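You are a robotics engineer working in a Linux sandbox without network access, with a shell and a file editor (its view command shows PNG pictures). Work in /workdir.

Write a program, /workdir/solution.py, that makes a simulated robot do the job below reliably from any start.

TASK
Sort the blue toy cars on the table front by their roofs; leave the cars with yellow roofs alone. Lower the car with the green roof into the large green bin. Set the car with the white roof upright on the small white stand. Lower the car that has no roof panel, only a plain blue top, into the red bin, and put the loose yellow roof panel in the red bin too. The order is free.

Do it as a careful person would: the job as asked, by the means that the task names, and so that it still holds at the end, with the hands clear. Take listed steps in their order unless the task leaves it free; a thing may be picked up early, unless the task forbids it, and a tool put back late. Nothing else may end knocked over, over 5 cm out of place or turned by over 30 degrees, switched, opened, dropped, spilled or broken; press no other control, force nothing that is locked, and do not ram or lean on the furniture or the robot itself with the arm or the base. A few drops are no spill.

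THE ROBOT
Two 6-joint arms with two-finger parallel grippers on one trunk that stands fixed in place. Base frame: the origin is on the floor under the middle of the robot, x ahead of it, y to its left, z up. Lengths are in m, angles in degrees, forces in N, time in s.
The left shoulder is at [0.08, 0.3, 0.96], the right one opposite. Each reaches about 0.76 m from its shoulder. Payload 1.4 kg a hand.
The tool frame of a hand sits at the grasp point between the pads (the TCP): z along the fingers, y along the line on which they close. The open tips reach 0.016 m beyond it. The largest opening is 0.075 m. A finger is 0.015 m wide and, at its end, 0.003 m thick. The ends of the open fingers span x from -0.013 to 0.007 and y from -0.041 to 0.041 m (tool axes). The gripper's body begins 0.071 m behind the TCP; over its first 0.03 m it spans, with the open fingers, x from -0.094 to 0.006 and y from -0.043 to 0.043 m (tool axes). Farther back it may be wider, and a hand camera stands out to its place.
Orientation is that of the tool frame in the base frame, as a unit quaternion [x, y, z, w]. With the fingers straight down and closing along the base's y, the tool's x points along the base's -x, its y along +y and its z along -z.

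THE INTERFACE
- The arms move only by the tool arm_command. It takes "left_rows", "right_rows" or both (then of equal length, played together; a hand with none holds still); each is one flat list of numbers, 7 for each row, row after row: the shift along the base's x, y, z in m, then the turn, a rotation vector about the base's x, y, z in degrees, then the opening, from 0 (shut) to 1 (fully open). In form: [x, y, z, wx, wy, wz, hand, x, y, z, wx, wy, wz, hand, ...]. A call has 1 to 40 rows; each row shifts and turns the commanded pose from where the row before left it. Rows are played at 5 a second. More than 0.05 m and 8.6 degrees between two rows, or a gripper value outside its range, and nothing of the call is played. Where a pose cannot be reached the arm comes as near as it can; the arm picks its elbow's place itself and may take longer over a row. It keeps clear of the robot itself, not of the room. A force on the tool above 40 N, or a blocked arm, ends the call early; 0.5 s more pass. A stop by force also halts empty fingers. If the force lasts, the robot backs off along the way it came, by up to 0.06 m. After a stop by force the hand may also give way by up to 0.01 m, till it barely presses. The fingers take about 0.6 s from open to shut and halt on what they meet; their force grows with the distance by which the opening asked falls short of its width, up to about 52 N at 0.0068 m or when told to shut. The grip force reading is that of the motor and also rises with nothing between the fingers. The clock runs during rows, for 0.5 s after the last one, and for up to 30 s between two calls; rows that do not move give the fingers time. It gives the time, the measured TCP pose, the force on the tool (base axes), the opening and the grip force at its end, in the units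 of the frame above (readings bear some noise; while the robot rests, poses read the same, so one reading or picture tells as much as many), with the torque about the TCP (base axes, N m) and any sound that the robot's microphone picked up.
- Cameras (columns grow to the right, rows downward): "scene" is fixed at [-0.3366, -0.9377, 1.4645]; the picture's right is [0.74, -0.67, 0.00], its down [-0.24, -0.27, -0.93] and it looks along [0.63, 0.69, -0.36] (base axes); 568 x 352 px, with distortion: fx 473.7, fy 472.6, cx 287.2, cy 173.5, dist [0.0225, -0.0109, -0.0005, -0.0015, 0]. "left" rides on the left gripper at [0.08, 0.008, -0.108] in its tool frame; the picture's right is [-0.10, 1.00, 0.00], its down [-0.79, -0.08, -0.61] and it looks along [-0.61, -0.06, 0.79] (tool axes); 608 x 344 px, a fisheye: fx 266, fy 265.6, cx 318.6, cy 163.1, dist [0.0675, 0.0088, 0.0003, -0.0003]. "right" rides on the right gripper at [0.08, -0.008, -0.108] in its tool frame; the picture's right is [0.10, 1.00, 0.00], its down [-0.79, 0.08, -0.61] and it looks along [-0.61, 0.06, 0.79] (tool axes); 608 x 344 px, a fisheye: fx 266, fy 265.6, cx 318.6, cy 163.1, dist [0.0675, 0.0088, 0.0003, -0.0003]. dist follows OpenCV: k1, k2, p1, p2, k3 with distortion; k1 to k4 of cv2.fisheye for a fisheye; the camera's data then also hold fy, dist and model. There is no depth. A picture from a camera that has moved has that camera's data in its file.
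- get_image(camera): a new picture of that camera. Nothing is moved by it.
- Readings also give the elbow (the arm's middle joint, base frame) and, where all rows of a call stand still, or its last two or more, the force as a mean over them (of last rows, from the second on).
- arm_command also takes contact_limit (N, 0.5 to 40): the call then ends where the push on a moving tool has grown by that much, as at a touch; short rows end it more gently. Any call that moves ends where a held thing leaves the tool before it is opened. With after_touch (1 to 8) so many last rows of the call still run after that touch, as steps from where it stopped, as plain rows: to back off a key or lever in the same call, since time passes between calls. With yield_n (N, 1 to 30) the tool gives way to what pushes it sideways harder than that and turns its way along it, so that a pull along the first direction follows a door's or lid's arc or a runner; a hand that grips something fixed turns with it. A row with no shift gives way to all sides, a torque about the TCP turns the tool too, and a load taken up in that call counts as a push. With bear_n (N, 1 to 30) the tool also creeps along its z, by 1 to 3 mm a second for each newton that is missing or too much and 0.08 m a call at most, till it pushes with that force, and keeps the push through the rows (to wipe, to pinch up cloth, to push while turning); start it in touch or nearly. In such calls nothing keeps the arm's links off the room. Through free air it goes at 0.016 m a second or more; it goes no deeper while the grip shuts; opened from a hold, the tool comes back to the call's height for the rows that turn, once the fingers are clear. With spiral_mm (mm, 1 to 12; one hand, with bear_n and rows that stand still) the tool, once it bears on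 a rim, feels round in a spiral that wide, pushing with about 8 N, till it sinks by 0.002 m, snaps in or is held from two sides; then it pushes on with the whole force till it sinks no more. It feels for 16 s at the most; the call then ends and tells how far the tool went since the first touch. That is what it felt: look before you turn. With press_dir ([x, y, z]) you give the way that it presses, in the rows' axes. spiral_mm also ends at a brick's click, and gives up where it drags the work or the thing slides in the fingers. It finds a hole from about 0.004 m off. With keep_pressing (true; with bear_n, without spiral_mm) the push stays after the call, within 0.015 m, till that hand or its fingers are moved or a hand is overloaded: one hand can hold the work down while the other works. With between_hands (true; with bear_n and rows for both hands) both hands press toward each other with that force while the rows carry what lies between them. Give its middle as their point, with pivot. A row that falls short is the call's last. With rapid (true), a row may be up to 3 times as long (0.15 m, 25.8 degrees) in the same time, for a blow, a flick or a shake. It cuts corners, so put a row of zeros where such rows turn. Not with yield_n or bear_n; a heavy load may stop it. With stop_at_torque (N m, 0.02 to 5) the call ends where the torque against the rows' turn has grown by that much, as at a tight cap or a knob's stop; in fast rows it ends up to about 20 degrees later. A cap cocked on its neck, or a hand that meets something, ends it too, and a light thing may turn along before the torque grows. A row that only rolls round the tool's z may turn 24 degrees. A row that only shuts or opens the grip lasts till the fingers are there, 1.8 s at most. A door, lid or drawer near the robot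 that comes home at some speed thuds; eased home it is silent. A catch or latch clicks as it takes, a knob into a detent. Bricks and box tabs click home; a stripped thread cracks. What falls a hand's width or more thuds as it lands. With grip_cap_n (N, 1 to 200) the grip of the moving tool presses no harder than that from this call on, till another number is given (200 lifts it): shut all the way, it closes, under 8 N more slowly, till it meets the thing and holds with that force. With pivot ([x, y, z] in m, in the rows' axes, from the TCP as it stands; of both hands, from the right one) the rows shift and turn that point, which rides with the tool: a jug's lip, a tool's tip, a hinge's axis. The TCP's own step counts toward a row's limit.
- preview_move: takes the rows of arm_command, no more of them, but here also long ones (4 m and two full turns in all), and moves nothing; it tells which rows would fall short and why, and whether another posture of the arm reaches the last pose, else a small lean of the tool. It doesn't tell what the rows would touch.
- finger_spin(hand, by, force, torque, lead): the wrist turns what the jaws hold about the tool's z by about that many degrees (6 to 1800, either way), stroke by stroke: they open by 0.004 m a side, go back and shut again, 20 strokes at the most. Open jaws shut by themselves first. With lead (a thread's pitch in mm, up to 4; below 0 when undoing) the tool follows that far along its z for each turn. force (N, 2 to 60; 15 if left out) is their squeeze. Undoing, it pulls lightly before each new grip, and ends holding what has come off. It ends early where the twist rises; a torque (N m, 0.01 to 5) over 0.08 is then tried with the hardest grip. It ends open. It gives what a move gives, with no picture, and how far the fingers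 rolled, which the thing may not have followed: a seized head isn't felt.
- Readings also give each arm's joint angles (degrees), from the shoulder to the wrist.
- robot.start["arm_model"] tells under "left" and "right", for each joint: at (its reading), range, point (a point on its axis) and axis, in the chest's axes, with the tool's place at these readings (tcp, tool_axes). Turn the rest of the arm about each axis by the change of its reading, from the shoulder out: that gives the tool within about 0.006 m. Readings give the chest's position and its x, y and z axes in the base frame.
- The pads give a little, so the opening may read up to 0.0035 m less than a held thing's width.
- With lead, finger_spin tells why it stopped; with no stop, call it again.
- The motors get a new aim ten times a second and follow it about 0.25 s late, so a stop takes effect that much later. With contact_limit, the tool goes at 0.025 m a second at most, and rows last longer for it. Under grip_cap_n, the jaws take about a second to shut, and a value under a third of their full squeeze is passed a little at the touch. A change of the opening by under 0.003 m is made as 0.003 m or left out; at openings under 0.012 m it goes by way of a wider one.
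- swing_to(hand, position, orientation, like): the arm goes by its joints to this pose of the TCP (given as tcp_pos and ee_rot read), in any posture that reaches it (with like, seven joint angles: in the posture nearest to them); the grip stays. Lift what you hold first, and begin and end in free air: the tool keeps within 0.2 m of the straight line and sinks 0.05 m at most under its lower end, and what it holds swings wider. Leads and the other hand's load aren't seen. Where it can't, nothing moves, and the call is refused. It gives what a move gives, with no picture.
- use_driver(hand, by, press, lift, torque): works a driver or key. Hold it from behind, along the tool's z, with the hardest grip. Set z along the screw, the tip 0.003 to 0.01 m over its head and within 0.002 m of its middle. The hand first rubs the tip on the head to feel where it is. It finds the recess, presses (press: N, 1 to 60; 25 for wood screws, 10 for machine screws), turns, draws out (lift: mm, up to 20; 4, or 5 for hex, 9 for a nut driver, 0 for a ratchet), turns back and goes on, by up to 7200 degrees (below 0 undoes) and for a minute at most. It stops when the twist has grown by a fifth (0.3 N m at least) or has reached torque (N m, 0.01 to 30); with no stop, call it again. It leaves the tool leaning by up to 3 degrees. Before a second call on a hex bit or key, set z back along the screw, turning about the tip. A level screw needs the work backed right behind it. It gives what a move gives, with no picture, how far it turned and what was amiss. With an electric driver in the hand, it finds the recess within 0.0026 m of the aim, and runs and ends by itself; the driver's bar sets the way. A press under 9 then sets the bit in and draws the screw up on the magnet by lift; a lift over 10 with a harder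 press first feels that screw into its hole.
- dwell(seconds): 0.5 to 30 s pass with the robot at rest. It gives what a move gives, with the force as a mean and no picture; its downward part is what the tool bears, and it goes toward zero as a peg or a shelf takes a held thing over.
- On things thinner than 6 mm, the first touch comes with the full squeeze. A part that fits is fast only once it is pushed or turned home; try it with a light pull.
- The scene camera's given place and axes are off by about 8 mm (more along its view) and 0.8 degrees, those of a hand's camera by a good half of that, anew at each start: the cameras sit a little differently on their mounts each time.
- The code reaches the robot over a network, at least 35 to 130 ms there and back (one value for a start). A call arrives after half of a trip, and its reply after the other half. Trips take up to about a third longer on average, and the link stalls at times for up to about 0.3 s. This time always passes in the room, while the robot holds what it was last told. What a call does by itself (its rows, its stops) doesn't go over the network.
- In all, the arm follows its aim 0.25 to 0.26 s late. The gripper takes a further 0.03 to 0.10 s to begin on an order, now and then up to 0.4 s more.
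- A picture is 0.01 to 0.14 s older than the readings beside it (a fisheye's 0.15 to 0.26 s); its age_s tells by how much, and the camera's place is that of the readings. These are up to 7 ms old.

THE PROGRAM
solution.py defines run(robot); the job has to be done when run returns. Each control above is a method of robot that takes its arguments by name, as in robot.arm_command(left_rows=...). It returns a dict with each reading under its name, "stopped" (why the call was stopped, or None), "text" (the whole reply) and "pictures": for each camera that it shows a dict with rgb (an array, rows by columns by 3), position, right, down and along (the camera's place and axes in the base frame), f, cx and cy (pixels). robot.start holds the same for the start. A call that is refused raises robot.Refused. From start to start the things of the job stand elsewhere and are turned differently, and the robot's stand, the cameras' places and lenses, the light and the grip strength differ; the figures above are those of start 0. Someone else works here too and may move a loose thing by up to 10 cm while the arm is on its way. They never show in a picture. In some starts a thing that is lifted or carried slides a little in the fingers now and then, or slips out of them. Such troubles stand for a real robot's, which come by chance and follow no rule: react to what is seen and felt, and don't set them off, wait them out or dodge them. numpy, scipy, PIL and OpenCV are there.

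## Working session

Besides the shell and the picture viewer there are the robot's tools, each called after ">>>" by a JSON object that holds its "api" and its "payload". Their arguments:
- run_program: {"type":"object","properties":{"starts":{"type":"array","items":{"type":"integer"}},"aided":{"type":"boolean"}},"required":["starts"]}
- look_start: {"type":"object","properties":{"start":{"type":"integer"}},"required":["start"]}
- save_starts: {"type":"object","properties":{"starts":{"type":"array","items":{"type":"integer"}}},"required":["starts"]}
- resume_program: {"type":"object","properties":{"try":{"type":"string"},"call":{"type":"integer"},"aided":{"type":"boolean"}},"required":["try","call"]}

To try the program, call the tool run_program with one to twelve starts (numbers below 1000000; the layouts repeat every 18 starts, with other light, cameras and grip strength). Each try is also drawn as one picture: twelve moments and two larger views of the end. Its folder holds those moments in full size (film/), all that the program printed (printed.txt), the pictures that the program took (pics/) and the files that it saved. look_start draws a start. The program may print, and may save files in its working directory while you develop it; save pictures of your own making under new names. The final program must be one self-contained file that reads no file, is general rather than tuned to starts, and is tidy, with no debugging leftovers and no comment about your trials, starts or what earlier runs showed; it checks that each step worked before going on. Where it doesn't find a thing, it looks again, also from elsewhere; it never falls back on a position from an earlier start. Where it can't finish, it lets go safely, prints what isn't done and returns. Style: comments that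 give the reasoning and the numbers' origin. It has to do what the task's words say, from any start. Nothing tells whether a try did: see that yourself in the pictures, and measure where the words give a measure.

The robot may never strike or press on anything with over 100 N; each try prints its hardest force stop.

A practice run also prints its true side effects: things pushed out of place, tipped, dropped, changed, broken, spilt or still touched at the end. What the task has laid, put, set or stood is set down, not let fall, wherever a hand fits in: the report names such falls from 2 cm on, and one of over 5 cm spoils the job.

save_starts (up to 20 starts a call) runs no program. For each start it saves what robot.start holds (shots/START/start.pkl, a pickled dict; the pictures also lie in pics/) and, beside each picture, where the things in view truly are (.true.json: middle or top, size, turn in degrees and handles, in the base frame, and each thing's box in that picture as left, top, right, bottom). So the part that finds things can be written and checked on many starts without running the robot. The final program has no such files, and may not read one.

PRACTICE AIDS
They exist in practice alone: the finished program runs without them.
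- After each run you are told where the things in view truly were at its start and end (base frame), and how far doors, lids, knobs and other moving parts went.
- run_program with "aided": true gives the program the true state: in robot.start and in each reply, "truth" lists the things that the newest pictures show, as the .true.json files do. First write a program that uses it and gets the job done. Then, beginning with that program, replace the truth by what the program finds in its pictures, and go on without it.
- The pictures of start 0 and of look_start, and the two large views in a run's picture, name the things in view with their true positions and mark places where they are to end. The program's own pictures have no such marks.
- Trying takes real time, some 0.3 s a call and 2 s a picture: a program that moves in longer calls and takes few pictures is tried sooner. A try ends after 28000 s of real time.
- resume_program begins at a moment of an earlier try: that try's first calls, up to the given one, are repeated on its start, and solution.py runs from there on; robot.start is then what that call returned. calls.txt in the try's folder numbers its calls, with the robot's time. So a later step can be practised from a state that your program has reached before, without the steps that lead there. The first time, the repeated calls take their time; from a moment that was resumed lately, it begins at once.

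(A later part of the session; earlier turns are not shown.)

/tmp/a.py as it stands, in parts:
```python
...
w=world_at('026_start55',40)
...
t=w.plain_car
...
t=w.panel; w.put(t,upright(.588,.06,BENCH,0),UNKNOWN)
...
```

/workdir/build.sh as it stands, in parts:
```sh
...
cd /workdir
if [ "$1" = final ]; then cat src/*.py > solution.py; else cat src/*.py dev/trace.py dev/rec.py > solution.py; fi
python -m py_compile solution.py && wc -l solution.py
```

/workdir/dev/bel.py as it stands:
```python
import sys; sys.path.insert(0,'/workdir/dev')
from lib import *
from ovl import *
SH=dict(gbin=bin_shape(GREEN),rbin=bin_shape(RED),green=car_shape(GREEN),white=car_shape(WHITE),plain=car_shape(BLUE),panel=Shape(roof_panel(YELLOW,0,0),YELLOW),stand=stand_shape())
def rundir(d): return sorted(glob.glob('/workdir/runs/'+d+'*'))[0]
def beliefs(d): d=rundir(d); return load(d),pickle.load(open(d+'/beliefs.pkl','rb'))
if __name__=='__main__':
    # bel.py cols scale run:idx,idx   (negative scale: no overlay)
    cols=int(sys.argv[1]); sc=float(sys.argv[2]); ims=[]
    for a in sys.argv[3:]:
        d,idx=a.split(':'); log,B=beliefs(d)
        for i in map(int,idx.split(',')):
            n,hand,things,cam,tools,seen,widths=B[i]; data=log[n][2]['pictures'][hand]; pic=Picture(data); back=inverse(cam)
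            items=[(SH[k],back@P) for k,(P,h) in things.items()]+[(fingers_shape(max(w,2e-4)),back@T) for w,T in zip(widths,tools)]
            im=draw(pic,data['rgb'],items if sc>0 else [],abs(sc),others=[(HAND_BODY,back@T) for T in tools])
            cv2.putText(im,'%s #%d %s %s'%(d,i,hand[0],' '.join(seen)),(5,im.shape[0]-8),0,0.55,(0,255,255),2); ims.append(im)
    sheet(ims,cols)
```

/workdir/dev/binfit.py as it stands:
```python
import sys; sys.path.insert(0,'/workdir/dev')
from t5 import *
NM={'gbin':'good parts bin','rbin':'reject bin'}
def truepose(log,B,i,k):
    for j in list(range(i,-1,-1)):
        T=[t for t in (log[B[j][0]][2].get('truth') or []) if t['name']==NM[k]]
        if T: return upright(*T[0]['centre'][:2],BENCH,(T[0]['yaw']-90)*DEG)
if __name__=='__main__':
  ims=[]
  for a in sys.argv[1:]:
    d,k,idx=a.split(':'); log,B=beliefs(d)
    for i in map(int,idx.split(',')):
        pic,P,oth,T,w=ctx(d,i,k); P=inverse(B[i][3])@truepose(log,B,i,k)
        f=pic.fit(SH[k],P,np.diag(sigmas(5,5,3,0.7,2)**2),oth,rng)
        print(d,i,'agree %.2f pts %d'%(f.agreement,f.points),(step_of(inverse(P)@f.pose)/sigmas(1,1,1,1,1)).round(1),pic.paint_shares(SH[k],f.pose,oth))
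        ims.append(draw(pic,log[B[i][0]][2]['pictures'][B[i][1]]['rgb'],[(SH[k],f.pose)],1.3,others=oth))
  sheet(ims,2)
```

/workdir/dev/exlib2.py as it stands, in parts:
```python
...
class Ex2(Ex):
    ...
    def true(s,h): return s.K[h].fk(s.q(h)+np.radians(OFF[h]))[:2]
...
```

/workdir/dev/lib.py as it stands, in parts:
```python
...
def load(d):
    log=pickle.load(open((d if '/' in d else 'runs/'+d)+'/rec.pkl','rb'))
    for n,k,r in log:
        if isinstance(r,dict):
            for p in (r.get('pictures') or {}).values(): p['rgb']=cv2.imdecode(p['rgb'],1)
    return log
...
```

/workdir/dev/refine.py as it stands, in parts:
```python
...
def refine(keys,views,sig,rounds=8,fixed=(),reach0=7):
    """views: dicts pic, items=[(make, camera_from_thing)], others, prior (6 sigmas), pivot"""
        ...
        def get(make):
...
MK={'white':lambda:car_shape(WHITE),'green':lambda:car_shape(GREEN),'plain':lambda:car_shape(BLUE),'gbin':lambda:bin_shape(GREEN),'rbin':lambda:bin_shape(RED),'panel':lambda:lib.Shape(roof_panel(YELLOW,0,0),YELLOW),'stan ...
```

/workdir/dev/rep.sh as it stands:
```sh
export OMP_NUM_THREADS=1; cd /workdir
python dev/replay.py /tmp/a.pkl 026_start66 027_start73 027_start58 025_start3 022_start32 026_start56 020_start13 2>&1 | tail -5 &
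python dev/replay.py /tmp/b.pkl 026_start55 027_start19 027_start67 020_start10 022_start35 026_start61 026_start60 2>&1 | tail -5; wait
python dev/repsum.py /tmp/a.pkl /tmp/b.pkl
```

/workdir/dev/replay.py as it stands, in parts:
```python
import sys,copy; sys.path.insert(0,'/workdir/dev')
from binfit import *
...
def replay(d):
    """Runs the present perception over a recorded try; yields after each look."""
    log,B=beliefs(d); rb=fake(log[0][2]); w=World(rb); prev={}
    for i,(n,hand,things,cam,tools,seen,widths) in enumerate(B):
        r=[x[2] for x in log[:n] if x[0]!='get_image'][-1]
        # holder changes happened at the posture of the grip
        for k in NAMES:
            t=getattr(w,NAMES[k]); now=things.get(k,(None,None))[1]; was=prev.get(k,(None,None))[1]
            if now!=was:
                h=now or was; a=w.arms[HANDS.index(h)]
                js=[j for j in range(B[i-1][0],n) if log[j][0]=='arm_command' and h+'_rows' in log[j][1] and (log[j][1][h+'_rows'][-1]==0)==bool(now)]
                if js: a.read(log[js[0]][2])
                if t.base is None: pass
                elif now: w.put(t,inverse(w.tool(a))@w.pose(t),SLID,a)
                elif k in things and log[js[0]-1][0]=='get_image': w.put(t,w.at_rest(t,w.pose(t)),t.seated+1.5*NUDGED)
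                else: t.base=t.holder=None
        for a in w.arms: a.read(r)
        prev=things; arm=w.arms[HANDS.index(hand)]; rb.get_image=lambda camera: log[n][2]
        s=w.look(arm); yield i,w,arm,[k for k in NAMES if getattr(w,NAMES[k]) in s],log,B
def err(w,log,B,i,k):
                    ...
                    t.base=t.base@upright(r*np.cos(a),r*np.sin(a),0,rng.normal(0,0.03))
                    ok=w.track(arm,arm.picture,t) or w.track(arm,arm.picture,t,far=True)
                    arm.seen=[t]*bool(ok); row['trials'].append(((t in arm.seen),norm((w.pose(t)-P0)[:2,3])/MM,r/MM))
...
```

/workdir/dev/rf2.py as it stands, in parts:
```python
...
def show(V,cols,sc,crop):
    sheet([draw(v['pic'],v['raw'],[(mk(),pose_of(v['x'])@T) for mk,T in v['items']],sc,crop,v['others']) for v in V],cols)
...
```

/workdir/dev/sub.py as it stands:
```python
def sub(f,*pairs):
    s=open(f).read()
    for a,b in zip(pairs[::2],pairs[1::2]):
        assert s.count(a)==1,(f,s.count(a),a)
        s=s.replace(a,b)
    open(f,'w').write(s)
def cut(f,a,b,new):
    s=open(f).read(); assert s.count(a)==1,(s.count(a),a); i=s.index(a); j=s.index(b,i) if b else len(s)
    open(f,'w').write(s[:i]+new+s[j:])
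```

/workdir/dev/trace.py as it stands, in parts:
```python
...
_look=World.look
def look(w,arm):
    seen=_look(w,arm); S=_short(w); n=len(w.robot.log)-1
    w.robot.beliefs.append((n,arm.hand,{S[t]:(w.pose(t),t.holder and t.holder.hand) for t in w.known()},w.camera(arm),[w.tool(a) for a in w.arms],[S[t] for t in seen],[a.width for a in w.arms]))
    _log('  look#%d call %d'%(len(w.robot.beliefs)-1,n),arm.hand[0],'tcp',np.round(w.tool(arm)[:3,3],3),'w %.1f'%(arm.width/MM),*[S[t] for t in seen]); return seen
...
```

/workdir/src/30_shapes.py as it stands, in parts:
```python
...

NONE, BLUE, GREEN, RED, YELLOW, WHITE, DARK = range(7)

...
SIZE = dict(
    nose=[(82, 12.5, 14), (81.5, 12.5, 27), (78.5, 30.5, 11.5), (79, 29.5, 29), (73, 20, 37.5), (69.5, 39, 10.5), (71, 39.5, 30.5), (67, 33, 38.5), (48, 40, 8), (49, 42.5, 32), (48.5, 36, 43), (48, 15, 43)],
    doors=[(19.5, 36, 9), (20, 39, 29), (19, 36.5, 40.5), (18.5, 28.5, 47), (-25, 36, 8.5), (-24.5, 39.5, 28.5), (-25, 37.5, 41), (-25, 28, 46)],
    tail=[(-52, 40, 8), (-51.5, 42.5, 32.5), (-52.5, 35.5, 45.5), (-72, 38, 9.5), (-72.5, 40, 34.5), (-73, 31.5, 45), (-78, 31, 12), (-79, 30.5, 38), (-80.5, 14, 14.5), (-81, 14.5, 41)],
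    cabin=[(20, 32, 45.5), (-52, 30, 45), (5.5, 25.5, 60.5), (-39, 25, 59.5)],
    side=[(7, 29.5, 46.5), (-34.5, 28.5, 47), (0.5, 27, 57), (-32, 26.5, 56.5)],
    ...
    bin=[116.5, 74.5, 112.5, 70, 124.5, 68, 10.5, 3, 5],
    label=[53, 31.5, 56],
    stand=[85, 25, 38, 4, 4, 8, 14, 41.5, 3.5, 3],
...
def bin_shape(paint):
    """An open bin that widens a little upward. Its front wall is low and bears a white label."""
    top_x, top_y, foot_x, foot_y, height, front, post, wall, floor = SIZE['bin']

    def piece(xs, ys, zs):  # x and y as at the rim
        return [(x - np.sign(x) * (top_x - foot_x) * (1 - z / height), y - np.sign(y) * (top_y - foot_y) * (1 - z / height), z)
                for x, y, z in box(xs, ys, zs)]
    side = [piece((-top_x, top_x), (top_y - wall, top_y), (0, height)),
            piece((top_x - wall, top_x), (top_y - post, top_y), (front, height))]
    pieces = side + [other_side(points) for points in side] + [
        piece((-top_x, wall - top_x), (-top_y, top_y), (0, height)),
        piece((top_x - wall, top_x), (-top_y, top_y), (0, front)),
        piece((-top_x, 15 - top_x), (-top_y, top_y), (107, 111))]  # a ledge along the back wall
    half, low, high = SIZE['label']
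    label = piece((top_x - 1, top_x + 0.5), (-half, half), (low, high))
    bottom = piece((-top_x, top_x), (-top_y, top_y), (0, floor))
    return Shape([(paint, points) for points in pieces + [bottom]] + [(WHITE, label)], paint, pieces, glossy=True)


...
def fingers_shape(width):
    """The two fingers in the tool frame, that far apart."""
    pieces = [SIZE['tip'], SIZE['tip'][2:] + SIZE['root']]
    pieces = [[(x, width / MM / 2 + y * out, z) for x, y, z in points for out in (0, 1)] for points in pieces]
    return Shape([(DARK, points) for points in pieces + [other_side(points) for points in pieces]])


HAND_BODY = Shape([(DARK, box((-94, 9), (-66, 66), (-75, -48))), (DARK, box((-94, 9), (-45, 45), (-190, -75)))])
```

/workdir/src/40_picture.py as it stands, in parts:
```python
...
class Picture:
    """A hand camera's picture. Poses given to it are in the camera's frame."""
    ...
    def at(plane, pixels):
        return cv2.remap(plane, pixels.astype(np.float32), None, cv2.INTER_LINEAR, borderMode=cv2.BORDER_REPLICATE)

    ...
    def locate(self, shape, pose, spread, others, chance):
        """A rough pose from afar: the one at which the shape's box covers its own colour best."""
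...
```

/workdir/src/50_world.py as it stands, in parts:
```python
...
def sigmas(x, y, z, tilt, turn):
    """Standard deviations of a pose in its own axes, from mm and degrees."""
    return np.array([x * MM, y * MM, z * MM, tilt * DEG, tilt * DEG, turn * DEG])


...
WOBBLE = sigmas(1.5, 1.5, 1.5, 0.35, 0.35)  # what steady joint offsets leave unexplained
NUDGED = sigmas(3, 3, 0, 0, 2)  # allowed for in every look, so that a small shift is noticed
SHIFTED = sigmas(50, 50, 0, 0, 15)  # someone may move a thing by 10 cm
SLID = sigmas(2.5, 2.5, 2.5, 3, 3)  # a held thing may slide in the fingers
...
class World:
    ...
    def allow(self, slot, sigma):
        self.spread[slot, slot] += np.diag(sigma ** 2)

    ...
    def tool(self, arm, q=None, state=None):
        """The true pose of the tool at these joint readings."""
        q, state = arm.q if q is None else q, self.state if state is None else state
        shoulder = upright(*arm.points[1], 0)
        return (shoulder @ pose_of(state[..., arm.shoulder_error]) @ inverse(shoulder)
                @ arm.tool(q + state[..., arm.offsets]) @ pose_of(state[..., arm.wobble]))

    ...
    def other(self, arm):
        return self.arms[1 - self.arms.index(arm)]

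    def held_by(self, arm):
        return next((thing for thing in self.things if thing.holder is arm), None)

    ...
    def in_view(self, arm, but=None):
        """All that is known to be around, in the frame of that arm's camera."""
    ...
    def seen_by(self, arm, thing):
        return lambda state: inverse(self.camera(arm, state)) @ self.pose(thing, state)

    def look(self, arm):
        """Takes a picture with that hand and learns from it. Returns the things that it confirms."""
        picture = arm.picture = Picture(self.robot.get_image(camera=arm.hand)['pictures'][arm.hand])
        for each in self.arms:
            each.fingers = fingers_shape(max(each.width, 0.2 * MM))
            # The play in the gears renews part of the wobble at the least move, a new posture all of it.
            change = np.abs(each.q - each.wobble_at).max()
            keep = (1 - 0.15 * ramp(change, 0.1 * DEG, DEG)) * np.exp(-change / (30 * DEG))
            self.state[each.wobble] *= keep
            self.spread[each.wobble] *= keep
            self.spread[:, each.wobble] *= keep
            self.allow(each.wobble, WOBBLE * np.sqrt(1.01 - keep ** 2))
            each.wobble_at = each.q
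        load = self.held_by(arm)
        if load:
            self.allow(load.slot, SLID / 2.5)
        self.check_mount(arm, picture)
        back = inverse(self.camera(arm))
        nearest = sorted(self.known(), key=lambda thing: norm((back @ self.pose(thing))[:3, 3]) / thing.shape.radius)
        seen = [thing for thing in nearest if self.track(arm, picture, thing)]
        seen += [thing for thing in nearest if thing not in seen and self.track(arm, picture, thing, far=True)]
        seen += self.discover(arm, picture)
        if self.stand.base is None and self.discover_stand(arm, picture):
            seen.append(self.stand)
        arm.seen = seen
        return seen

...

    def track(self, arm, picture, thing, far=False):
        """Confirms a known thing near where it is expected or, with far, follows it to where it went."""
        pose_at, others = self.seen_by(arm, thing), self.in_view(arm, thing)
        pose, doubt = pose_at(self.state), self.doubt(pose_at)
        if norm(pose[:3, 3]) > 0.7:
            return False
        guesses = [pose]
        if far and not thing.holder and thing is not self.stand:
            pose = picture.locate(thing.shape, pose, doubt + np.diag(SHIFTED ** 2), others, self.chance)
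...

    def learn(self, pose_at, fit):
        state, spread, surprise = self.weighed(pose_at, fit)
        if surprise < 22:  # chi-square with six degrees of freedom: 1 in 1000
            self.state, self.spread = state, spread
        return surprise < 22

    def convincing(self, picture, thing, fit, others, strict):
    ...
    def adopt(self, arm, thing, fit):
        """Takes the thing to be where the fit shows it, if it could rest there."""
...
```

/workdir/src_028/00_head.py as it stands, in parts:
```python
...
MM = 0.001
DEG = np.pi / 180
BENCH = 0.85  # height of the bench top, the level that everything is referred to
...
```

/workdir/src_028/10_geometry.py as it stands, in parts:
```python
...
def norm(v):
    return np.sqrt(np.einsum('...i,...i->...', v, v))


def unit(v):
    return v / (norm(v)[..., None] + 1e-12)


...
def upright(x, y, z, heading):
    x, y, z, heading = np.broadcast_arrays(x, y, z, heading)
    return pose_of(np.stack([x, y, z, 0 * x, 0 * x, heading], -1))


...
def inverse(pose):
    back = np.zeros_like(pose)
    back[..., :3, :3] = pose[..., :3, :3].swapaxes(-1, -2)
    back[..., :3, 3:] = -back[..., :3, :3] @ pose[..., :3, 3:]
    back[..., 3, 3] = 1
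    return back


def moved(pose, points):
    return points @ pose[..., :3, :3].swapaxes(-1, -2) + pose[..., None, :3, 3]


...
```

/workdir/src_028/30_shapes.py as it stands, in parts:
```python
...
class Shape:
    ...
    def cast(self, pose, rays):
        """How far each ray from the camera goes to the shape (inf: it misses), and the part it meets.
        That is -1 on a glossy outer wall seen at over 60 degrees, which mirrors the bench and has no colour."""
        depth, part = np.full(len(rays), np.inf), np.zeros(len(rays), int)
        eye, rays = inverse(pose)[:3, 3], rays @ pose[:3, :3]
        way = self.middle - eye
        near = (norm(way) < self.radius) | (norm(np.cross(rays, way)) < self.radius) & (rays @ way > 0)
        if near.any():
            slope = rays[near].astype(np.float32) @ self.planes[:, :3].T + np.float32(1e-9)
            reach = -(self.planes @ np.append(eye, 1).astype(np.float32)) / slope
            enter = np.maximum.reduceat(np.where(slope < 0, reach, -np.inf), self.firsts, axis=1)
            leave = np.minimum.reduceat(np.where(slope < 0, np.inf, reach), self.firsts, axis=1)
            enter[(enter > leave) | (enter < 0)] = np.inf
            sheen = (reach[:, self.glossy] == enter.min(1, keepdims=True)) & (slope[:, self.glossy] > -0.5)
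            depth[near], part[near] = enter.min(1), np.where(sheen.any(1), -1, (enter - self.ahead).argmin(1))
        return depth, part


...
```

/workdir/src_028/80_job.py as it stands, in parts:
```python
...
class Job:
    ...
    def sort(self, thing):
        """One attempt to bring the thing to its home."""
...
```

View /workdir/v/a.png

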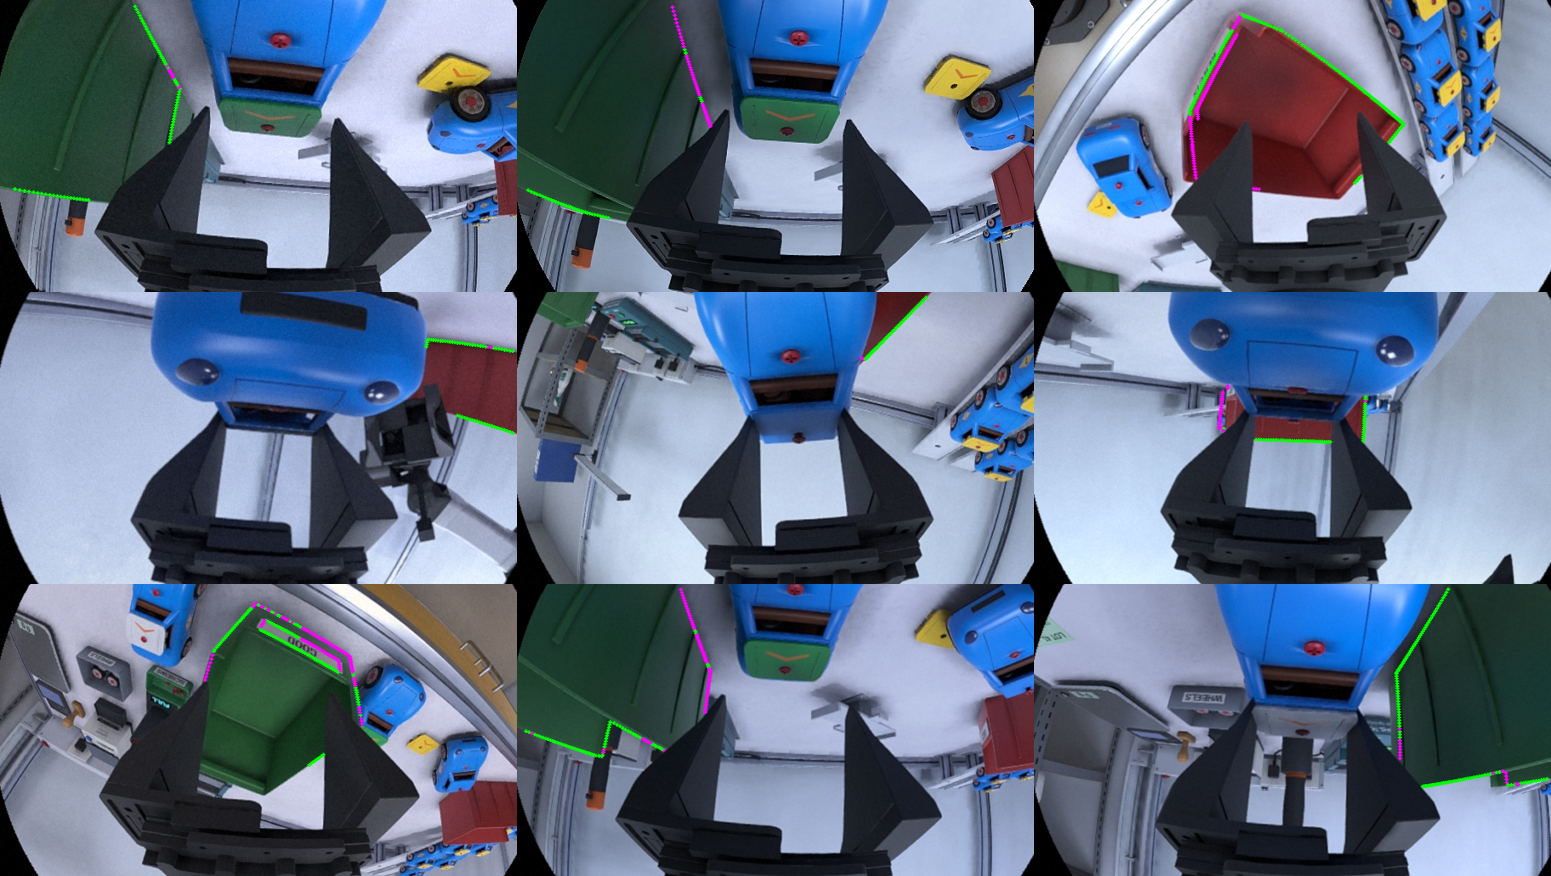

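```bash
cd /workdir && export OMP_NUM_THREADS=1 && cp src_028/30_shapes.py src_028/40_picture.py src/ && sed -i 's/(slope\[:, self.glossy\] > -0.5)/(slope[:, self.glossy] > -GL)/; s/^NONE, BLUE, GREEN/GL = float(os.environ.get("GL", 0.5))\nNONE, BLUE, GREEN/' src/30_shapes.py && cat > dev/repsum.py <<'EOF'
import pickle,sys,numpy as np
R=sum([pickle.load(open(f,'rb')) for f in sys.argv[1:]],[])
for k in('gbin','rbin'):
  for kind in('view','top','side'):
    r=[x for x in R if x['k']==k and x['kind']==kind]; t=np.array([y for x in r for y in x['trials']]).reshape(-1,3); e=np.array([x['err'] for x in r])
    print(k,kind,len(r),'seen %.2f'%np.mean([x['seen'] for x in r]),'err med %.1f p95 %.1f >12: %d'%(np.nanmedian(e),np.nanpercentile(e,95),(e>12).sum()),'| moved: %d found %d, unseen %d, false'%(len(t),((t[:,0]>0)&(t[:,1]<12)).sum(),(t[:,0]==0).sum()),np.sort(t[(t[:,0]>0)&(t[:,1]>=12),1]).round())
print('unseen views',[(x['d'][-7:],x['i'],x['k'][0]) for x in R if x['kind']=='view' and not x['seen']][:12])
print('big errors',*['%s:%d%s=%d'%(x['d'][-2:],x['i'],x['k'][0],round(x['err'])) for x in R if x['err']>14 and x['seen']][:30])
EOF
GL=0.5 sh dev/rep.sh; GL=0.35 sh dev/rep.sh
```

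```text
gbin view 37 seen 0.84 err med 3.3 p95 37.6 >12: 3 | moved: 111 found 92, unseen 14, false [15. 18. 33. 33. 33.]
gbin top 16 seen 1.00 err med 2.3 p95 4.1 >12: 0 | moved: 48 found 35, unseen 12, false [37.]
gbin side 344 seen 0.47 err med 2.2 p95 31.2 >12: 44 | moved: 120 found 38, unseen 78, false [17. 27. 37. 89.]
rbin view 76 seen 1.00 err med 2.9 p95 7.5 >12: 1 | moved: 228 found 216, unseen 7, false [15. 20. 29. 29. 35.]
rbin top 35 seen 0.94 err med 2.6 p95 10.0 >12: 2 | moved: 105 found 76, unseen 27, false [52. 63.]
rbin side 146 seen 0.47 err med 2.1 p95 21.2 >12: 10 | moved: 45 found 14, unseen 28, false [15. 25. 25.]
unseen views [('_start3', 8, 'g'), ('_start3', 15, 'g'), ('start56', 17, 'g'), ('start13', 8, 'g'), ('start19', 17, 'g'), ('start10', 8, 'g')]
big errors 66:59r=23 66:60r=22 66:62r=22 66:64r=22 66:66r=22 66:68r=22 66:69r=22 73:40g=24 73:41g=25 73:48g=33 73:52g=32 73:53g=31 58:62r=15 58:64r=19 58:65r=19 t3:100r=45 56:38g=68 56:39g=68 56:40g=68 56:61r=20 13:46r=35 55:41g=31 55:42g=30 55:43g=31 55:44g=31 55:45g=32 55:46g=31 55:49g=27 55:50g=28 55:51g=28
gbin view 37 seen 0.81 err med 3.0 p95 17.2 >12: 2 | moved: 111 found 88, unseen 23, false []
gbin top 16 seen 1.00 err med 2.7 p95 5.1 >12: 0 | moved: 48 found 36, unseen 11, false [39.]
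gbin side 344 seen 0.65 err med 2.3 p95 23.9 >12: 26 | moved: 120 found 57, unseen 57, false [25. 27. 29. 29. 29. 69.]
rbin view 76 seen 0.99 err med 2.5 p95 7.4 >12: 3 | moved: 228 found 215, unseen 4, false [20. 25. 25. 26. 26. 26. 26. 35. 35.]
rbin top 35 seen 0.91 err med 2.2 p95 4.9 >12: 1 | moved: 105 found 80, unseen 22, false [ 44.  52. 146.]
rbin side 146 seen 0.51 err med 2.0 p95 5.5 >12: 2 | moved: 45 found 22, unseen 23, false []
unseen views [('start66', 22, 'r'), ('_start3', 8, 'g'), ('_start3', 15, 'g'), ('start32', 17, 'g'), ('start32', 18, 'g'), ('start13', 8, 'g'), ('start13', 18, 'g'), ('start61', 8, 'g')]
big errors 66:12g=62 73:11g=81 73:50g=19 73:52g=23 73:53g=23 73:54g=24 58:62r=18 58:64r=20 58:65r=19 13:28r=34 13:29r=29 13:30r=28 13:46r=34 55:53g=31 55:54g=32 55:68g=24 55:69g=23 19:11g=81 19:45g=22 19:46g=24 19:47g=27 19:48g=27 19:49g=28 10:18r=16 60:41r=33
```

```bash
cd /workdir && export OMP_NUM_THREADS=1 && cat > /tmp/e.py <<'EOF'
import sys; sys.path.insert(0,'/workdir/dev')
from sub import *
f='src/50_world.py'
sub(f,'''    def look(self, arm):
        """Takes a picture with that hand and learns from it. Returns the things that it confirms."""
''','''    def look(self, arm, at=None):
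        """Takes a picture with that hand and learns from it. Returns the things that it confirms.
        If the hand is placed to see one thing whole, that is at."""
''',"""self.track(arm, picture, thing)]
        seen += [thing for thing in nearest if thing not in seen and self.track(arm, picture, thing, far=True)]
""","""self.track(arm, thing, thing is at)]
        seen += [thing for thing in nearest if thing not in seen and self.track(arm, thing, thing is at, far=True)]
""")
cut(f,"    def track(self","    def learn(self",'''    def track(self, arm, thing, whole, far=False):
        """Confirms a known thing near where it is expected or, with far, follows it to where it went."""
        picture, pose_at, others = arm.picture, self.seen_by(arm, thing), self.in_view(arm, thing)
        pose, doubt = pose_at(self.state), self.doubt(pose_at)
        # One stretch of a bin's wall looks like the next, so a part of a bin misleads about where along
        # its length it is. From such a view only a shift across is believed, and only from near by.
        partly = thing in self.bins and not whole
        if norm(pose[:3, 3]) > (0.25 if far and partly else 0.7):
            return False
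        guesses = [pose]
        if far and not thing.holder and thing is not self.stand:
            rough = picture.locate(thing.shape, pose, doubt + np.diag(SHIFTED ** 2), others, self.chance)
            if rough is None:
                return False
            # A bin's low front and its label make that rough pose err along its length, by up to 6 cm.
            guesses = rough @ upright(np.array([0, -0.04, 0.04] if thing in self.bins else [0]), 0, 0, 0)
        spread = doubt + np.diag(((SLID if thing.holder else NUDGED) * (1 + 1.5 * far)) ** 2)
        fits = [picture.fit(thing.shape, guess, spread, others, self.chance) for guess in guesses]
        fits = [fit for fit in fits if self.convincing(picture, thing, fit, others, strict=far)]
        if not fits:
            return False
        fit = max(fits, key=lambda fit: fit.points * fit.agreement ** 4)
        # A bin counts as seen only if this picture alone gives its place, to 5 mm each way.
        alone = np.linalg.inv(fit.rows.T @ fit.rows + np.linalg.inv(doubt + np.diag(SHIFTED ** 2)))
        pinned = thing not in self.bins or np.diag(alone)[:2].max() < (5 * MM) ** 2
        if self.learn(pose_at, fit):
            return pinned
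        if not self.convincing(picture, thing, fit, others, strict=True):
            return False
        if partly and (norm(pose[:3, 3]) > 0.25 or abs((inverse(pose) @ fit.pose)[1, 3]) < 12 * MM):
            return False
        # A clear fit in an unexpected place: the thing has moved, or an arm is off its model.
        if thing.holder is not arm:
            self.allow((thing.holder or arm).wobble, 2 * WOBBLE)
        if thing is self.stand or thing.holder is self.other(arm):
            return self.learn(pose_at, fit)
        return self.adopt(arm, thing, fit) and pinned and not partly

''')
sub(f,"PIN = 5\n","")
f='dev/replay.py'
sub(f,"        s=w.look(arm); yield","""        at=None
        for t in w.bins:
            if t.base is not None and i>=8:
                L=moved(inverse(w.pose(t)),w.tool(arm)[:3,3][None])[0]; M=w.seen_by(arm,t)(w.state)[:3,3]
                if not w.held_by(arm) and L[2]>.14 and unit(M)@unit(np.array([0,-.22,1]))>np.cos(16*DEG) and norm(M)<.52: at=t
        s=w.look(arm,at); yield""","w.track(arm,arm.picture,t) or w.track(arm,arm.picture,t,far=True)","w.track(arm,t,kind=='view') or w.track(arm,t,kind=='view',far=True)")
sub('dev/trace.py',"def look(w,arm):\n    seen=_look(w,arm)","def look(w,arm,at=None):\n    seen=_look(w,arm,at)")
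EOF
python /tmp/e.py; GL=0.5 sh dev/rep.sh; GL=0.35 sh dev/rep.sh
```

```text
gbin view 37 seen 0.86 err med 3.4 p95 15.2 >12: 2 | moved: 111 found 88, unseen 12, false [13. 13. 13. 13. 15. 15. 15. 16. 33. 33. 33.]
gbin top 16 seen 1.00 err med 2.3 p95 4.1 >12: 0 | moved: 48 found 0, unseen 47, false [39.]
gbin side 343 seen 0.31 err med 1.9 p95 33.4 >12: 24 | moved: 119 found 0, unseen 119, false []
rbin view 76 seen 0.97 err med 2.6 p95 7.5 >12: 1 | moved: 228 found 217, unseen 7, false [16. 29. 29. 35.]
rbin top 35 seen 0.83 err med 1.7 p95 4.9 >12: 0 | moved: 105 found 0, unseen 105, false []
rbin side 146 seen 0.37 err med 1.7 p95 4.7 >12: 0 | moved: 45 found 0, unseen 45, false []
unseen views [('start66', 42, 'r'), ('start66', 43, 'r'), ('_start3', 8, 'g'), ('_start3', 15, 'g'), ('start19', 17, 'g'), ('start10', 8, 'g'), ('start60', 17, 'g')]
big errors 19:23g=33 10:18r=15
gbin view 37 seen 0.78 err med 2.9 p95 18.3 >12: 2 | moved: 111 found 90, unseen 21, false []
gbin top 16 seen 1.00 err med 2.6 p95 4.8 >12: 0 | moved: 48 found 0, unseen 48, false []
gbin side 344 seen 0.56 err med 2.1 p95 4.8 >12: 0 | moved: 120 found 0, unseen 120, false []
rbin view 76 seen 0.99 err med 2.3 p95 6.6 >12: 1 | moved: 228 found 223, unseen 2, false [34. 38. 65.]
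rbin top 35 seen 0.83 err med 1.8 p95 4.0 >12: 0 | moved: 105 found 0, unseen 105, false []
rbin side 146 seen 0.48 err med 1.7 p95 4.3 >12: 0 | moved: 45 found 0, unseen 45, false []
unseen views [('start66', 18, 'g'), ('start66', 22, 'r'), ('_start3', 8, 'g'), ('_start3', 15, 'g'), ('start32', 17, 'g'), ('start32', 18, 'g'), ('start13', 8, 'g'), ('start13', 18, 'g'), ('start61', 8, 'g')]
big errors 10:18r=17
```

```bash
cd /workdir && export OMP_NUM_THREADS=1 && GL=0.35 python dev/binfit.py 026_start66:gbin:18 025_start3:gbin:15,8 022_start32:gbin:17 026_start61:gbin:8 026_start66:rbin:22
```

```text
026_start66 18 agree 0.64 pts 92 [-5.9  1.1 -0.2 -0.  -0.6  0. ] [np.float64(0.8782608695652174), np.float64(0.5964912280701754)]
025_start3 15 agree 0.86 pts 50 [-4.3  1.3 -0.2  0.5 -0.2  0.3] [np.float64(0.9618937644341802), np.float64(0.45161290322580644)]
025_start3 8 agree 0.37 pts 46 [-8.5  8.6  6.6 -0.4 -0.4  0.6] [np.float64(0.9741267787839586), np.float64(0.0)]
022_start32 17 agree 0.54 pts 74 [-1.3  1.4 -1.  -0.1  0.3 -0.2] [np.float64(0.8597640891218873), np.float64(0.9512195121951219)]
026_start61 8 agree 0.74 pts 78 [-2.6 -1.3 -2.3 -1.7 -0.4 -0.1] [np.float64(0.9668284789644013), np.float64(0.8627450980392157)]
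026_start66 22 agree 0.60 pts 61 [-2.9  0.5  0.1 -0.4 -0.2 -0.3] [np.float64(0.984251968503937), np.float64(0.7391304347826086)]
```

View /workdir/v/a.png

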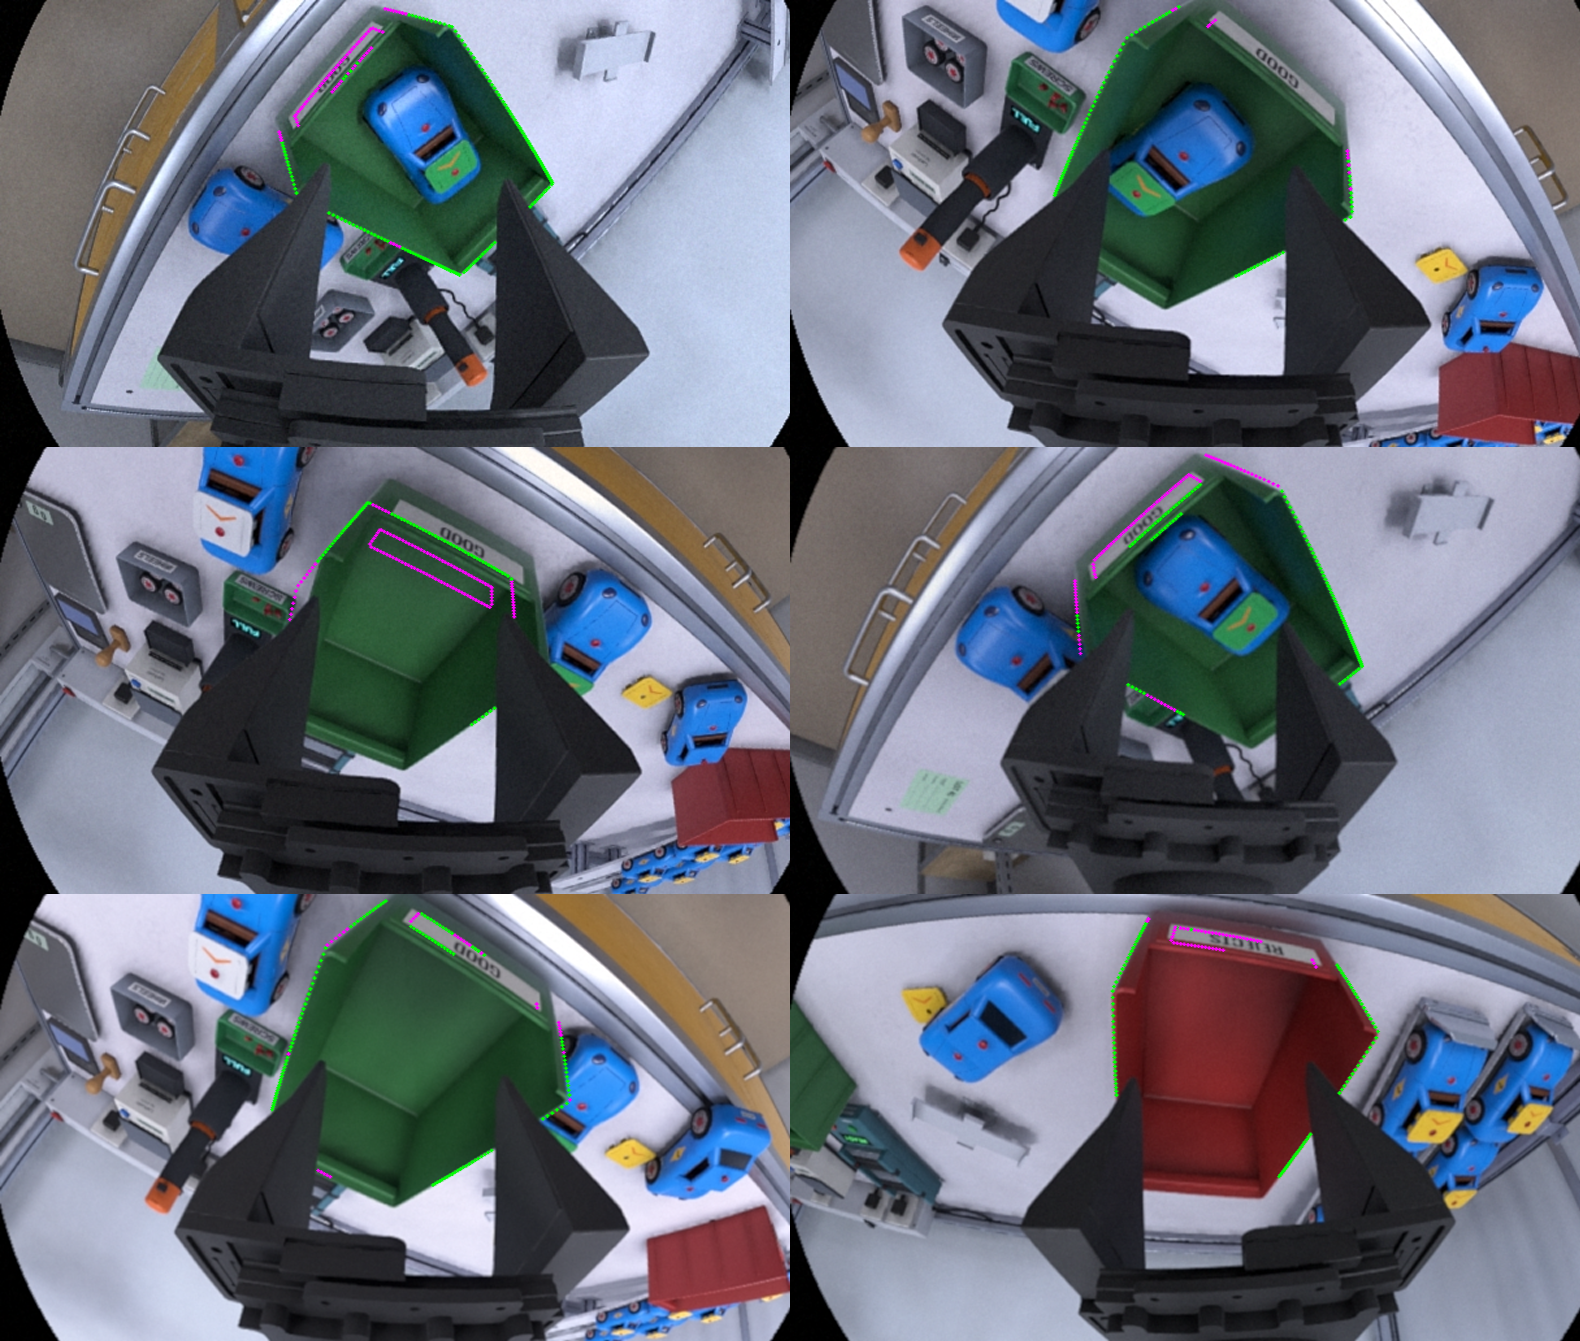

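```bash
cd /workdir && ls dev; cat dev/t5.py | head -30; grep -l SIZE dev/*.py
```

```text
bel.py
binfit.py
calls.py
cam.py
camtruth.py
carve.npy
carve.py
crop.py
e1.py
e2.py
e3.py
e4.py
e5.py
e6.py
e7.py
elbow.py
err.py
exlib.py
exlib2.py
fiterr.py
fstand.py
gov.py
grips.py
ident.py
ident2.py
inhand.py
jumps.py
kin.py
layouts.py
lib.py
logm.py
mkres.py
model3.py
mont.py
moves.py
ov.py
ovl.py
paint.py
plot.py
rec.py
recm.py
rect.py
refine.py
reloc.py
rep.sh
replay.py
repsum.py
repview.py
rf2.py
rf3.py
set3.py
sfm.pkl
sfm.py
sheen.py
sub.py
t1.py
t2.py
t5.py
t6.py
tips.py
tplan.py
trace.py
truth.py
tstand.py
tsurvey.py
wat.py
x2.pkl
xhold.py
import sys; sys.path.insert(0,'/workdir/dev')
from bel import *
rng=np.random.default_rng(0)
def ctx(d,i,k):
    log,B=beliefs(d); n,hand,things,cam,tools,seen,widths=B[i]; pic=Picture(log[n][2]['pictures'][hand]); back=inverse(cam)
    oth=[(SH[j],back@P) for j,(P,h) in things.items() if j!=k]+[(fingers_shape(max(w,2e-4)),back@T) for w,T in zip(widths,tools)]+[(HAND_BODY,back@T) for T in tools]
    return pic,back@things[k][0],oth,back@tools[HANDS.index(hand)],widths[HANDS.index(hand)]
if __name__=='__main__':
  for d,I in (('015_start4',[44,45,46,48,50]),('014_start14',[22,23,24]),('015_start7',[55,56,58]),('015_start9',[53,54,55]),('015_start5',[22,23])):
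    for i in I:
        pic,P,oth,T,w=ctx(d,i,'plain'); f=pic.fit(SH['plain'],P,np.diag(sigmas(5,5,5,5,5)**2),oth,rng)
        if f is None: continue
        L=inverse(f.pose)@T; tips=moved(L,TIP*[1,w,1])/MM
        print(d,i,'%.2f'%f.agreement,'tips z',tips[:,2].round(1),'x %.1f'%tips[:,0].mean(),'lean %.1f'%np.degrees(np.arctan2(L[0,2],-L[2,2])),'w %.1f'%(w/MM))
  for d,i in (('015_start1',36),('015_start1',46),('015_start1',66),('014_start14',36),('015_start1',34)):
    pic,P,oth,T,w=ctx(d,i,'panel'); px=pic.around(SH['panel'],P,0.04,2500); _,wh,_,_=pic.first_hits([(SH['panel'],P)]+oth,pic.rays(px))
    hsv=cv2.cvtColor(pic.rgb+6,cv2.COLOR_RGB2HSV)[px[:,1],px[:,0]]; hsv[:,0]=(hsv[:,0]+180)%360-180
    print(d,i,'panel',np.percentile(hsv[wh==0],[10,50,90],axis=0).T.round(2).tolist(),'bin hue',np.percentile(hsv[wh>0,0],[10,50,90,99]).round())
dev/refine.py
dev/rf2.py
```

```bash
cd /workdir && cat dev/refine.py; cat dev/rf2.py | head -40; ls runs | cut -c1-3 | uniq -c | tr '\n' ' '; python - <<'EOF'
import json,glob
f=sorted(glob.glob('/workdir/shots/*/pics/*right*.true.json'))[0]
d=json.load(open(f)); 
for t in (d if isinstance(d,list) else d.get('things',d)):
    if 'bin' in t['name']: print(t)
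EOF
```

```text
"bundle adjustment of SIZE entries and per-view camera corrections"
from set3 import *
import lib, re, copy
def flat(keys): return np.concatenate([np.ravel(SIZE[k]) for k in keys]).astype(float)
def unflat(keys,v):
    i=0
    for k in keys:
        a=np.array(SIZE[k],float); b=v[i:i+a.size].reshape(a.shape); i+=a.size
        SIZE[k]=[tuple(r) for r in b.tolist()] if a.ndim==2 else b.tolist()
def rawverts(make):
    class Raw:
        def __init__(s,parts,*a,**k): s.v=np.vstack([np.array(p,float) for _,p in parts])*MM
    keep=lib.Shape; lib.Shape=Raw; globals()['Shape']=Raw
    try: return make().v
    finally: lib.Shape=keep; globals()['Shape']=keep
def refine(keys,views,sig,rounds=8,fixed=(),reach0=7):
    """views: dicts pic, items=[(make, camera_from_thing)], others, prior (6 sigmas), pivot"""
    th0=flat(keys); th=th0.copy(); n=len(th); sg=np.full(n,float(sig))
    i=0
    for k in keys:
        for kk,j in fixed:
            if kk==k: sg[i+j]=0.05
        i+=np.size(SIZE[k])
    for v in views: v.setdefault('x',np.zeros(6))
    for it in range(rounds):
        cache={}
        def get(make):
            if make not in cache:
                unflat(keys,th); sh=make(); v0=rawverts(make); D=[]
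                for j in range(n):
                    t=th.copy(); t[j]+=0.01; unflat(keys,t); D.append((rawverts(make)-v0)/0.01)
                unflat(keys,th); off=np.cumsum([0]+[len(p) for p in sh.parts])
                idx=np.array([[off[o]+norm(sh.parts[o]-e).argmin() for e in ed] for ed,o in zip(sh.edges,sh.owners)])
                cache[make]=(sh,np.array(D),idx)
            return cache[make]
        H=np.diag(1/sg**2); g=(th0-th)/sg**2; blocks=[]; R=[]; A=[]
        for v in views:
            pic=v['pic']; M=pose_of(v['x']); items=[(get(mk)[0],M@T) for mk,T in v['items']]; Js=[];rs=[]
            for q,(mk,_) in enumerate(v['items']):
                sh,D,idx=get(mk); T=items[q][1]
                if not D.any() and not v.get('anchor',True): continue
                P,al,pa=pic.outline(sh,T,items[:q]+items[q+1:]+v['others'],3)
                if len(P)<5: continue
                px,ac=pic.edge_pixels(T,P,al); reach=max(3,reach0-it); s,ex=pic.edge_signs(px,ac,pa,reach)
                vote=s/(1+(ex/max(1.5,5-0.7*it))**2)**2; b=vote.argmax(1); r=ex[range(len(b)),b]; w=vote.max(1); r[w<1e-4]=0
                a=sh.edges[:,0]; d=sh.edges[:,1]-a; f=np.clip(((P[:,None]-a)*d).sum(-1)/(d*d).sum(-1),0,1); e=norm(P[:,None]-a-f[...,None]*d).argmin(1); f=f[range(len(e)),e][:,None]
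                G=np.stack([((pic.pixels(moved(T,P+1e-5*k))-px)*ac).sum(1)/1e-5 for k in np.eye(3)],1)
                Jt=np.einsum('nk,jnk->nj',G,D[:,idx[e,0]]*(1-f)+D[:,idx[e,1]]*f)
                Jc=((pic.pixels(moved(pose_of(1e-5*np.eye(6))@T,P))-px)*ac).sum(-1).T/1e-5
                ww=np.sqrt(w)/2.0; Js.append(np.hstack([Jt,Jc])*ww[:,None]); rs.append(r*ww); R.append(r[w>0.1]); A.append((w>0.05)&(np.abs(r)<1.5))
            if not Js: blocks.append(None); continue
            J=np.vstack(Js); r=np.concatenate(rs); B=J.T@J; bb=J.T@r; Pi=np.diag(1/np.array(v['prior'])**2)
            C=np.linalg.inv(B[n:,n:]+Pi); bc=bb[n:]-Pi@v['x']
            H+=B[:n,:n]-B[:n,n:]@C@B[n:,:n]; g+=bb[:n]-B[:n,n:]@C@bc; blocks.append((C,bc,B[n:,:n]))
        d=np.linalg.solve(H,g)*(it>0); th+=d
        for v,bl in zip(views,blocks):
            if bl: v['x']=v['x']+bl[0]@(bl[1]-bl[2]@d)
        print(it,'median px %.2f within1.5 %.2f maxstep %.1f'%(np.median(np.abs(np.concatenate(R))),np.concatenate(A).mean(),np.abs(d).max()),flush=True)
    unflat(keys,np.round(th*2)/2)
def store(keys):
    s=open('/workdir/src/30_shapes.py').read(); a=s.index('SIZE = dict('); b=s.index('\n)\n',a)
    f=lambda v:re.sub(r'\.0\b','',repr(v))
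    s=s[:a]+'SIZE = dict(\n'+'\n'.join('    %s=%s,'%(k,f(v)) for k,v in SIZE.items())+s[b:]
    open('/workdir/src/30_shapes.py','w').write(s)
    for k in keys: print(k,f(SIZE[k]))
MK={'white':lambda:car_shape(WHITE),'green':lambda:car_shape(GREEN),'plain':lambda:car_shape(BLUE),'gbin':lambda:bin_shape(GREEN),'rbin':lambda:bin_shape(RED),'panel':lambda:lib.Shape(roof_panel(YELLOW,0,0),YELLOW),'stand':stand_shape}
import sys; sys.path.insert(0,'/workdir/dev')
from refine import *
from bel import beliefs
def views_of(d,idx,names,prior=sigmas(4,4,4,1.5,1.5)):
    log,B=beliefs(d); V=[]
    for i in idx:
        n,hand,things,cam,tools,seen,widths=B[i]; data=log[n][2]['pictures'][hand]; back=inverse(cam)
        rob=[(fingers_shape(max(w,2e-4)),back@T) for w,T in zip(widths,tools)]+[(HAND_BODY,back@T) for T in tools]
        V.append(dict(pic=Picture(data),raw=data['rgb'],items=[(MK[k],back@P) for k,(P,h) in things.items() if k in names],others=rob+[(MK[k](),back@P) for k,(P,h) in things.items() if k not in names],prior=prior))
    return V
def show(V,cols,sc,crop):
    sheet([draw(v['pic'],v['raw'],[(mk(),pose_of(v['x'])@T) for mk,T in v['items']],sc,crop,v['others']) for v in V],cols)
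if __name__=='__main__':
    V=views_of('013_start0',[19,28,29,30,31,34,35,36,38,42],['panel'])
    refine(['panel','tabs'],V,1.2,10,fixed=[('panel',0),('panel',7)])
    print(SIZE['panel'],SIZE['tabs']); print(np.array([v['x'] for v in V])/[MM,MM,MM,DEG,DEG,DEG])
    show([V[i] for i in (1,3,4,6,7,8)],3,4,(520,400))
      1 003       1 004       1 005       1 006       1 007       1 008       2 009       1 010       3 011       1 012       2 013       3 014       8 015       1 016       1 017       1 018       1 019       8 020       1 021       8 022       1 023       1 024       2 025      12 026       6 027       3 028 {'name': 'good parts bin', 'centre': [0.505, -0.25, 0.912], 'size': [0.15, 0.235, 0.125], 'yaw': -90.0, 'tilt': 0, 'foot_top_z': [0.85, 0.975], 'handles': [[0.391, -0.25, 0.915]], 'box': [362, 176, 519, 324]}
{'name': 'reject bin', 'centre': [0.487, 0.335, 0.912], 'size': [0.15, 0.235, 0.125], 'yaw': -81.0, 'tilt': 0, 'foot_top_z': [0.85, 0.975], 'handles': [[0.374, 0.316, 0.915]], 'box': [560, 178, 651, 293]}
```

```bash
cd /workdir && export OMP_NUM_THREADS=1 && cat > /tmp/e.py <<'EOF'
import sys; sys.path.insert(0,'/workdir/dev')
from sub import *
sub('src/30_shapes.py',"label=[53, 31.5, 56],","label=[53, 31.5, 56, 0.5],","half, low, high = SIZE['label']","half, low, high, proud = SIZE['label']","(top_x - 1, top_x + 0.5)","(top_x - 1, top_x + proud)")
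EOF
python /tmp/e.py; cat > dev/rf4.py <<'EOF'
import sys; sys.path.insert(0,'/workdir/dev')
from rf2 import *
from binfit import truepose
V=[]
for d in ('026_start55','027_start64','027_start67','026_start61','026_start60','027_start58','026_start62','026_start63'):
    log,B=beliefs(d); n=0
    for i,(c,hand,things,cam,tools,seen,widths) in enumerate(B):
        if any(h for P,h in things.values()): continue
        for k in('gbin','rbin'):
            if k not in things or k not in seen: continue
            M=(inverse(cam)@things[k][0])[:3,3]
            if norm(M)<0.5 and unit(M)@unit(np.array([0,-.22,1]))>np.cos(30*DEG) and cam[2,3]>BENCH+.2:
                data=log[c][2]['pictures'][hand]; back=inverse(cam)
                rob=[(fingers_shape(max(w,2e-4)),back@T) for w,T in zip(widths,tools)]+[(HAND_BODY,back@T) for T in tools]
                V.append(dict(pic=Picture(data),raw=data['rgb'],items=[(MK[k],back@things[k][0])],others=rob+[(MK[j](),back@P) for j,(P,h) in things.items() if j!=k],prior=sigmas(3,3,3,.5,.5)))
                n+=1
    print(d,n)
V=V[::2]
refine(['bin','label'],V,2,9,fixed=[('bin',7),('bin',8)])
print(SIZE['bin'],SIZE['label'])
show(V[1::max(1,len(V)//6)][:6],2,1.3,None)
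EOF
GL=0.25 python dev/rf4.py
```

```text
026_start55 8
027_start64 6
027_start67 8
026_start61 6
026_start60 8
027_start58 8
026_start62 9
026_start63 17
0 median px 0.25 within1.5 0.91 maxstep 0.0
1 median px 0.22 within1.5 0.93 maxstep 2.8
2 median px 0.20 within1.5 0.94 maxstep 0.5
3 median px 0.20 within1.5 0.94 maxstep 0.1
4 median px 0.20 within1.5 0.94 maxstep 0.1
5 median px 0.19 within1.5 0.94 maxstep 0.2
6 median px 0.18 within1.5 0.94 maxstep 0.0
7 median px 0.18 within1.5 0.94 maxstep 0.0
8 median px 0.18 within1.5 0.94 maxstep 0.0
[116.0, 74.5, 113.0, 69.0, 125.0, 69.0, 10.5, 3.0, 5.0] [56.0, 34.5, 55.0, 3.5]
```

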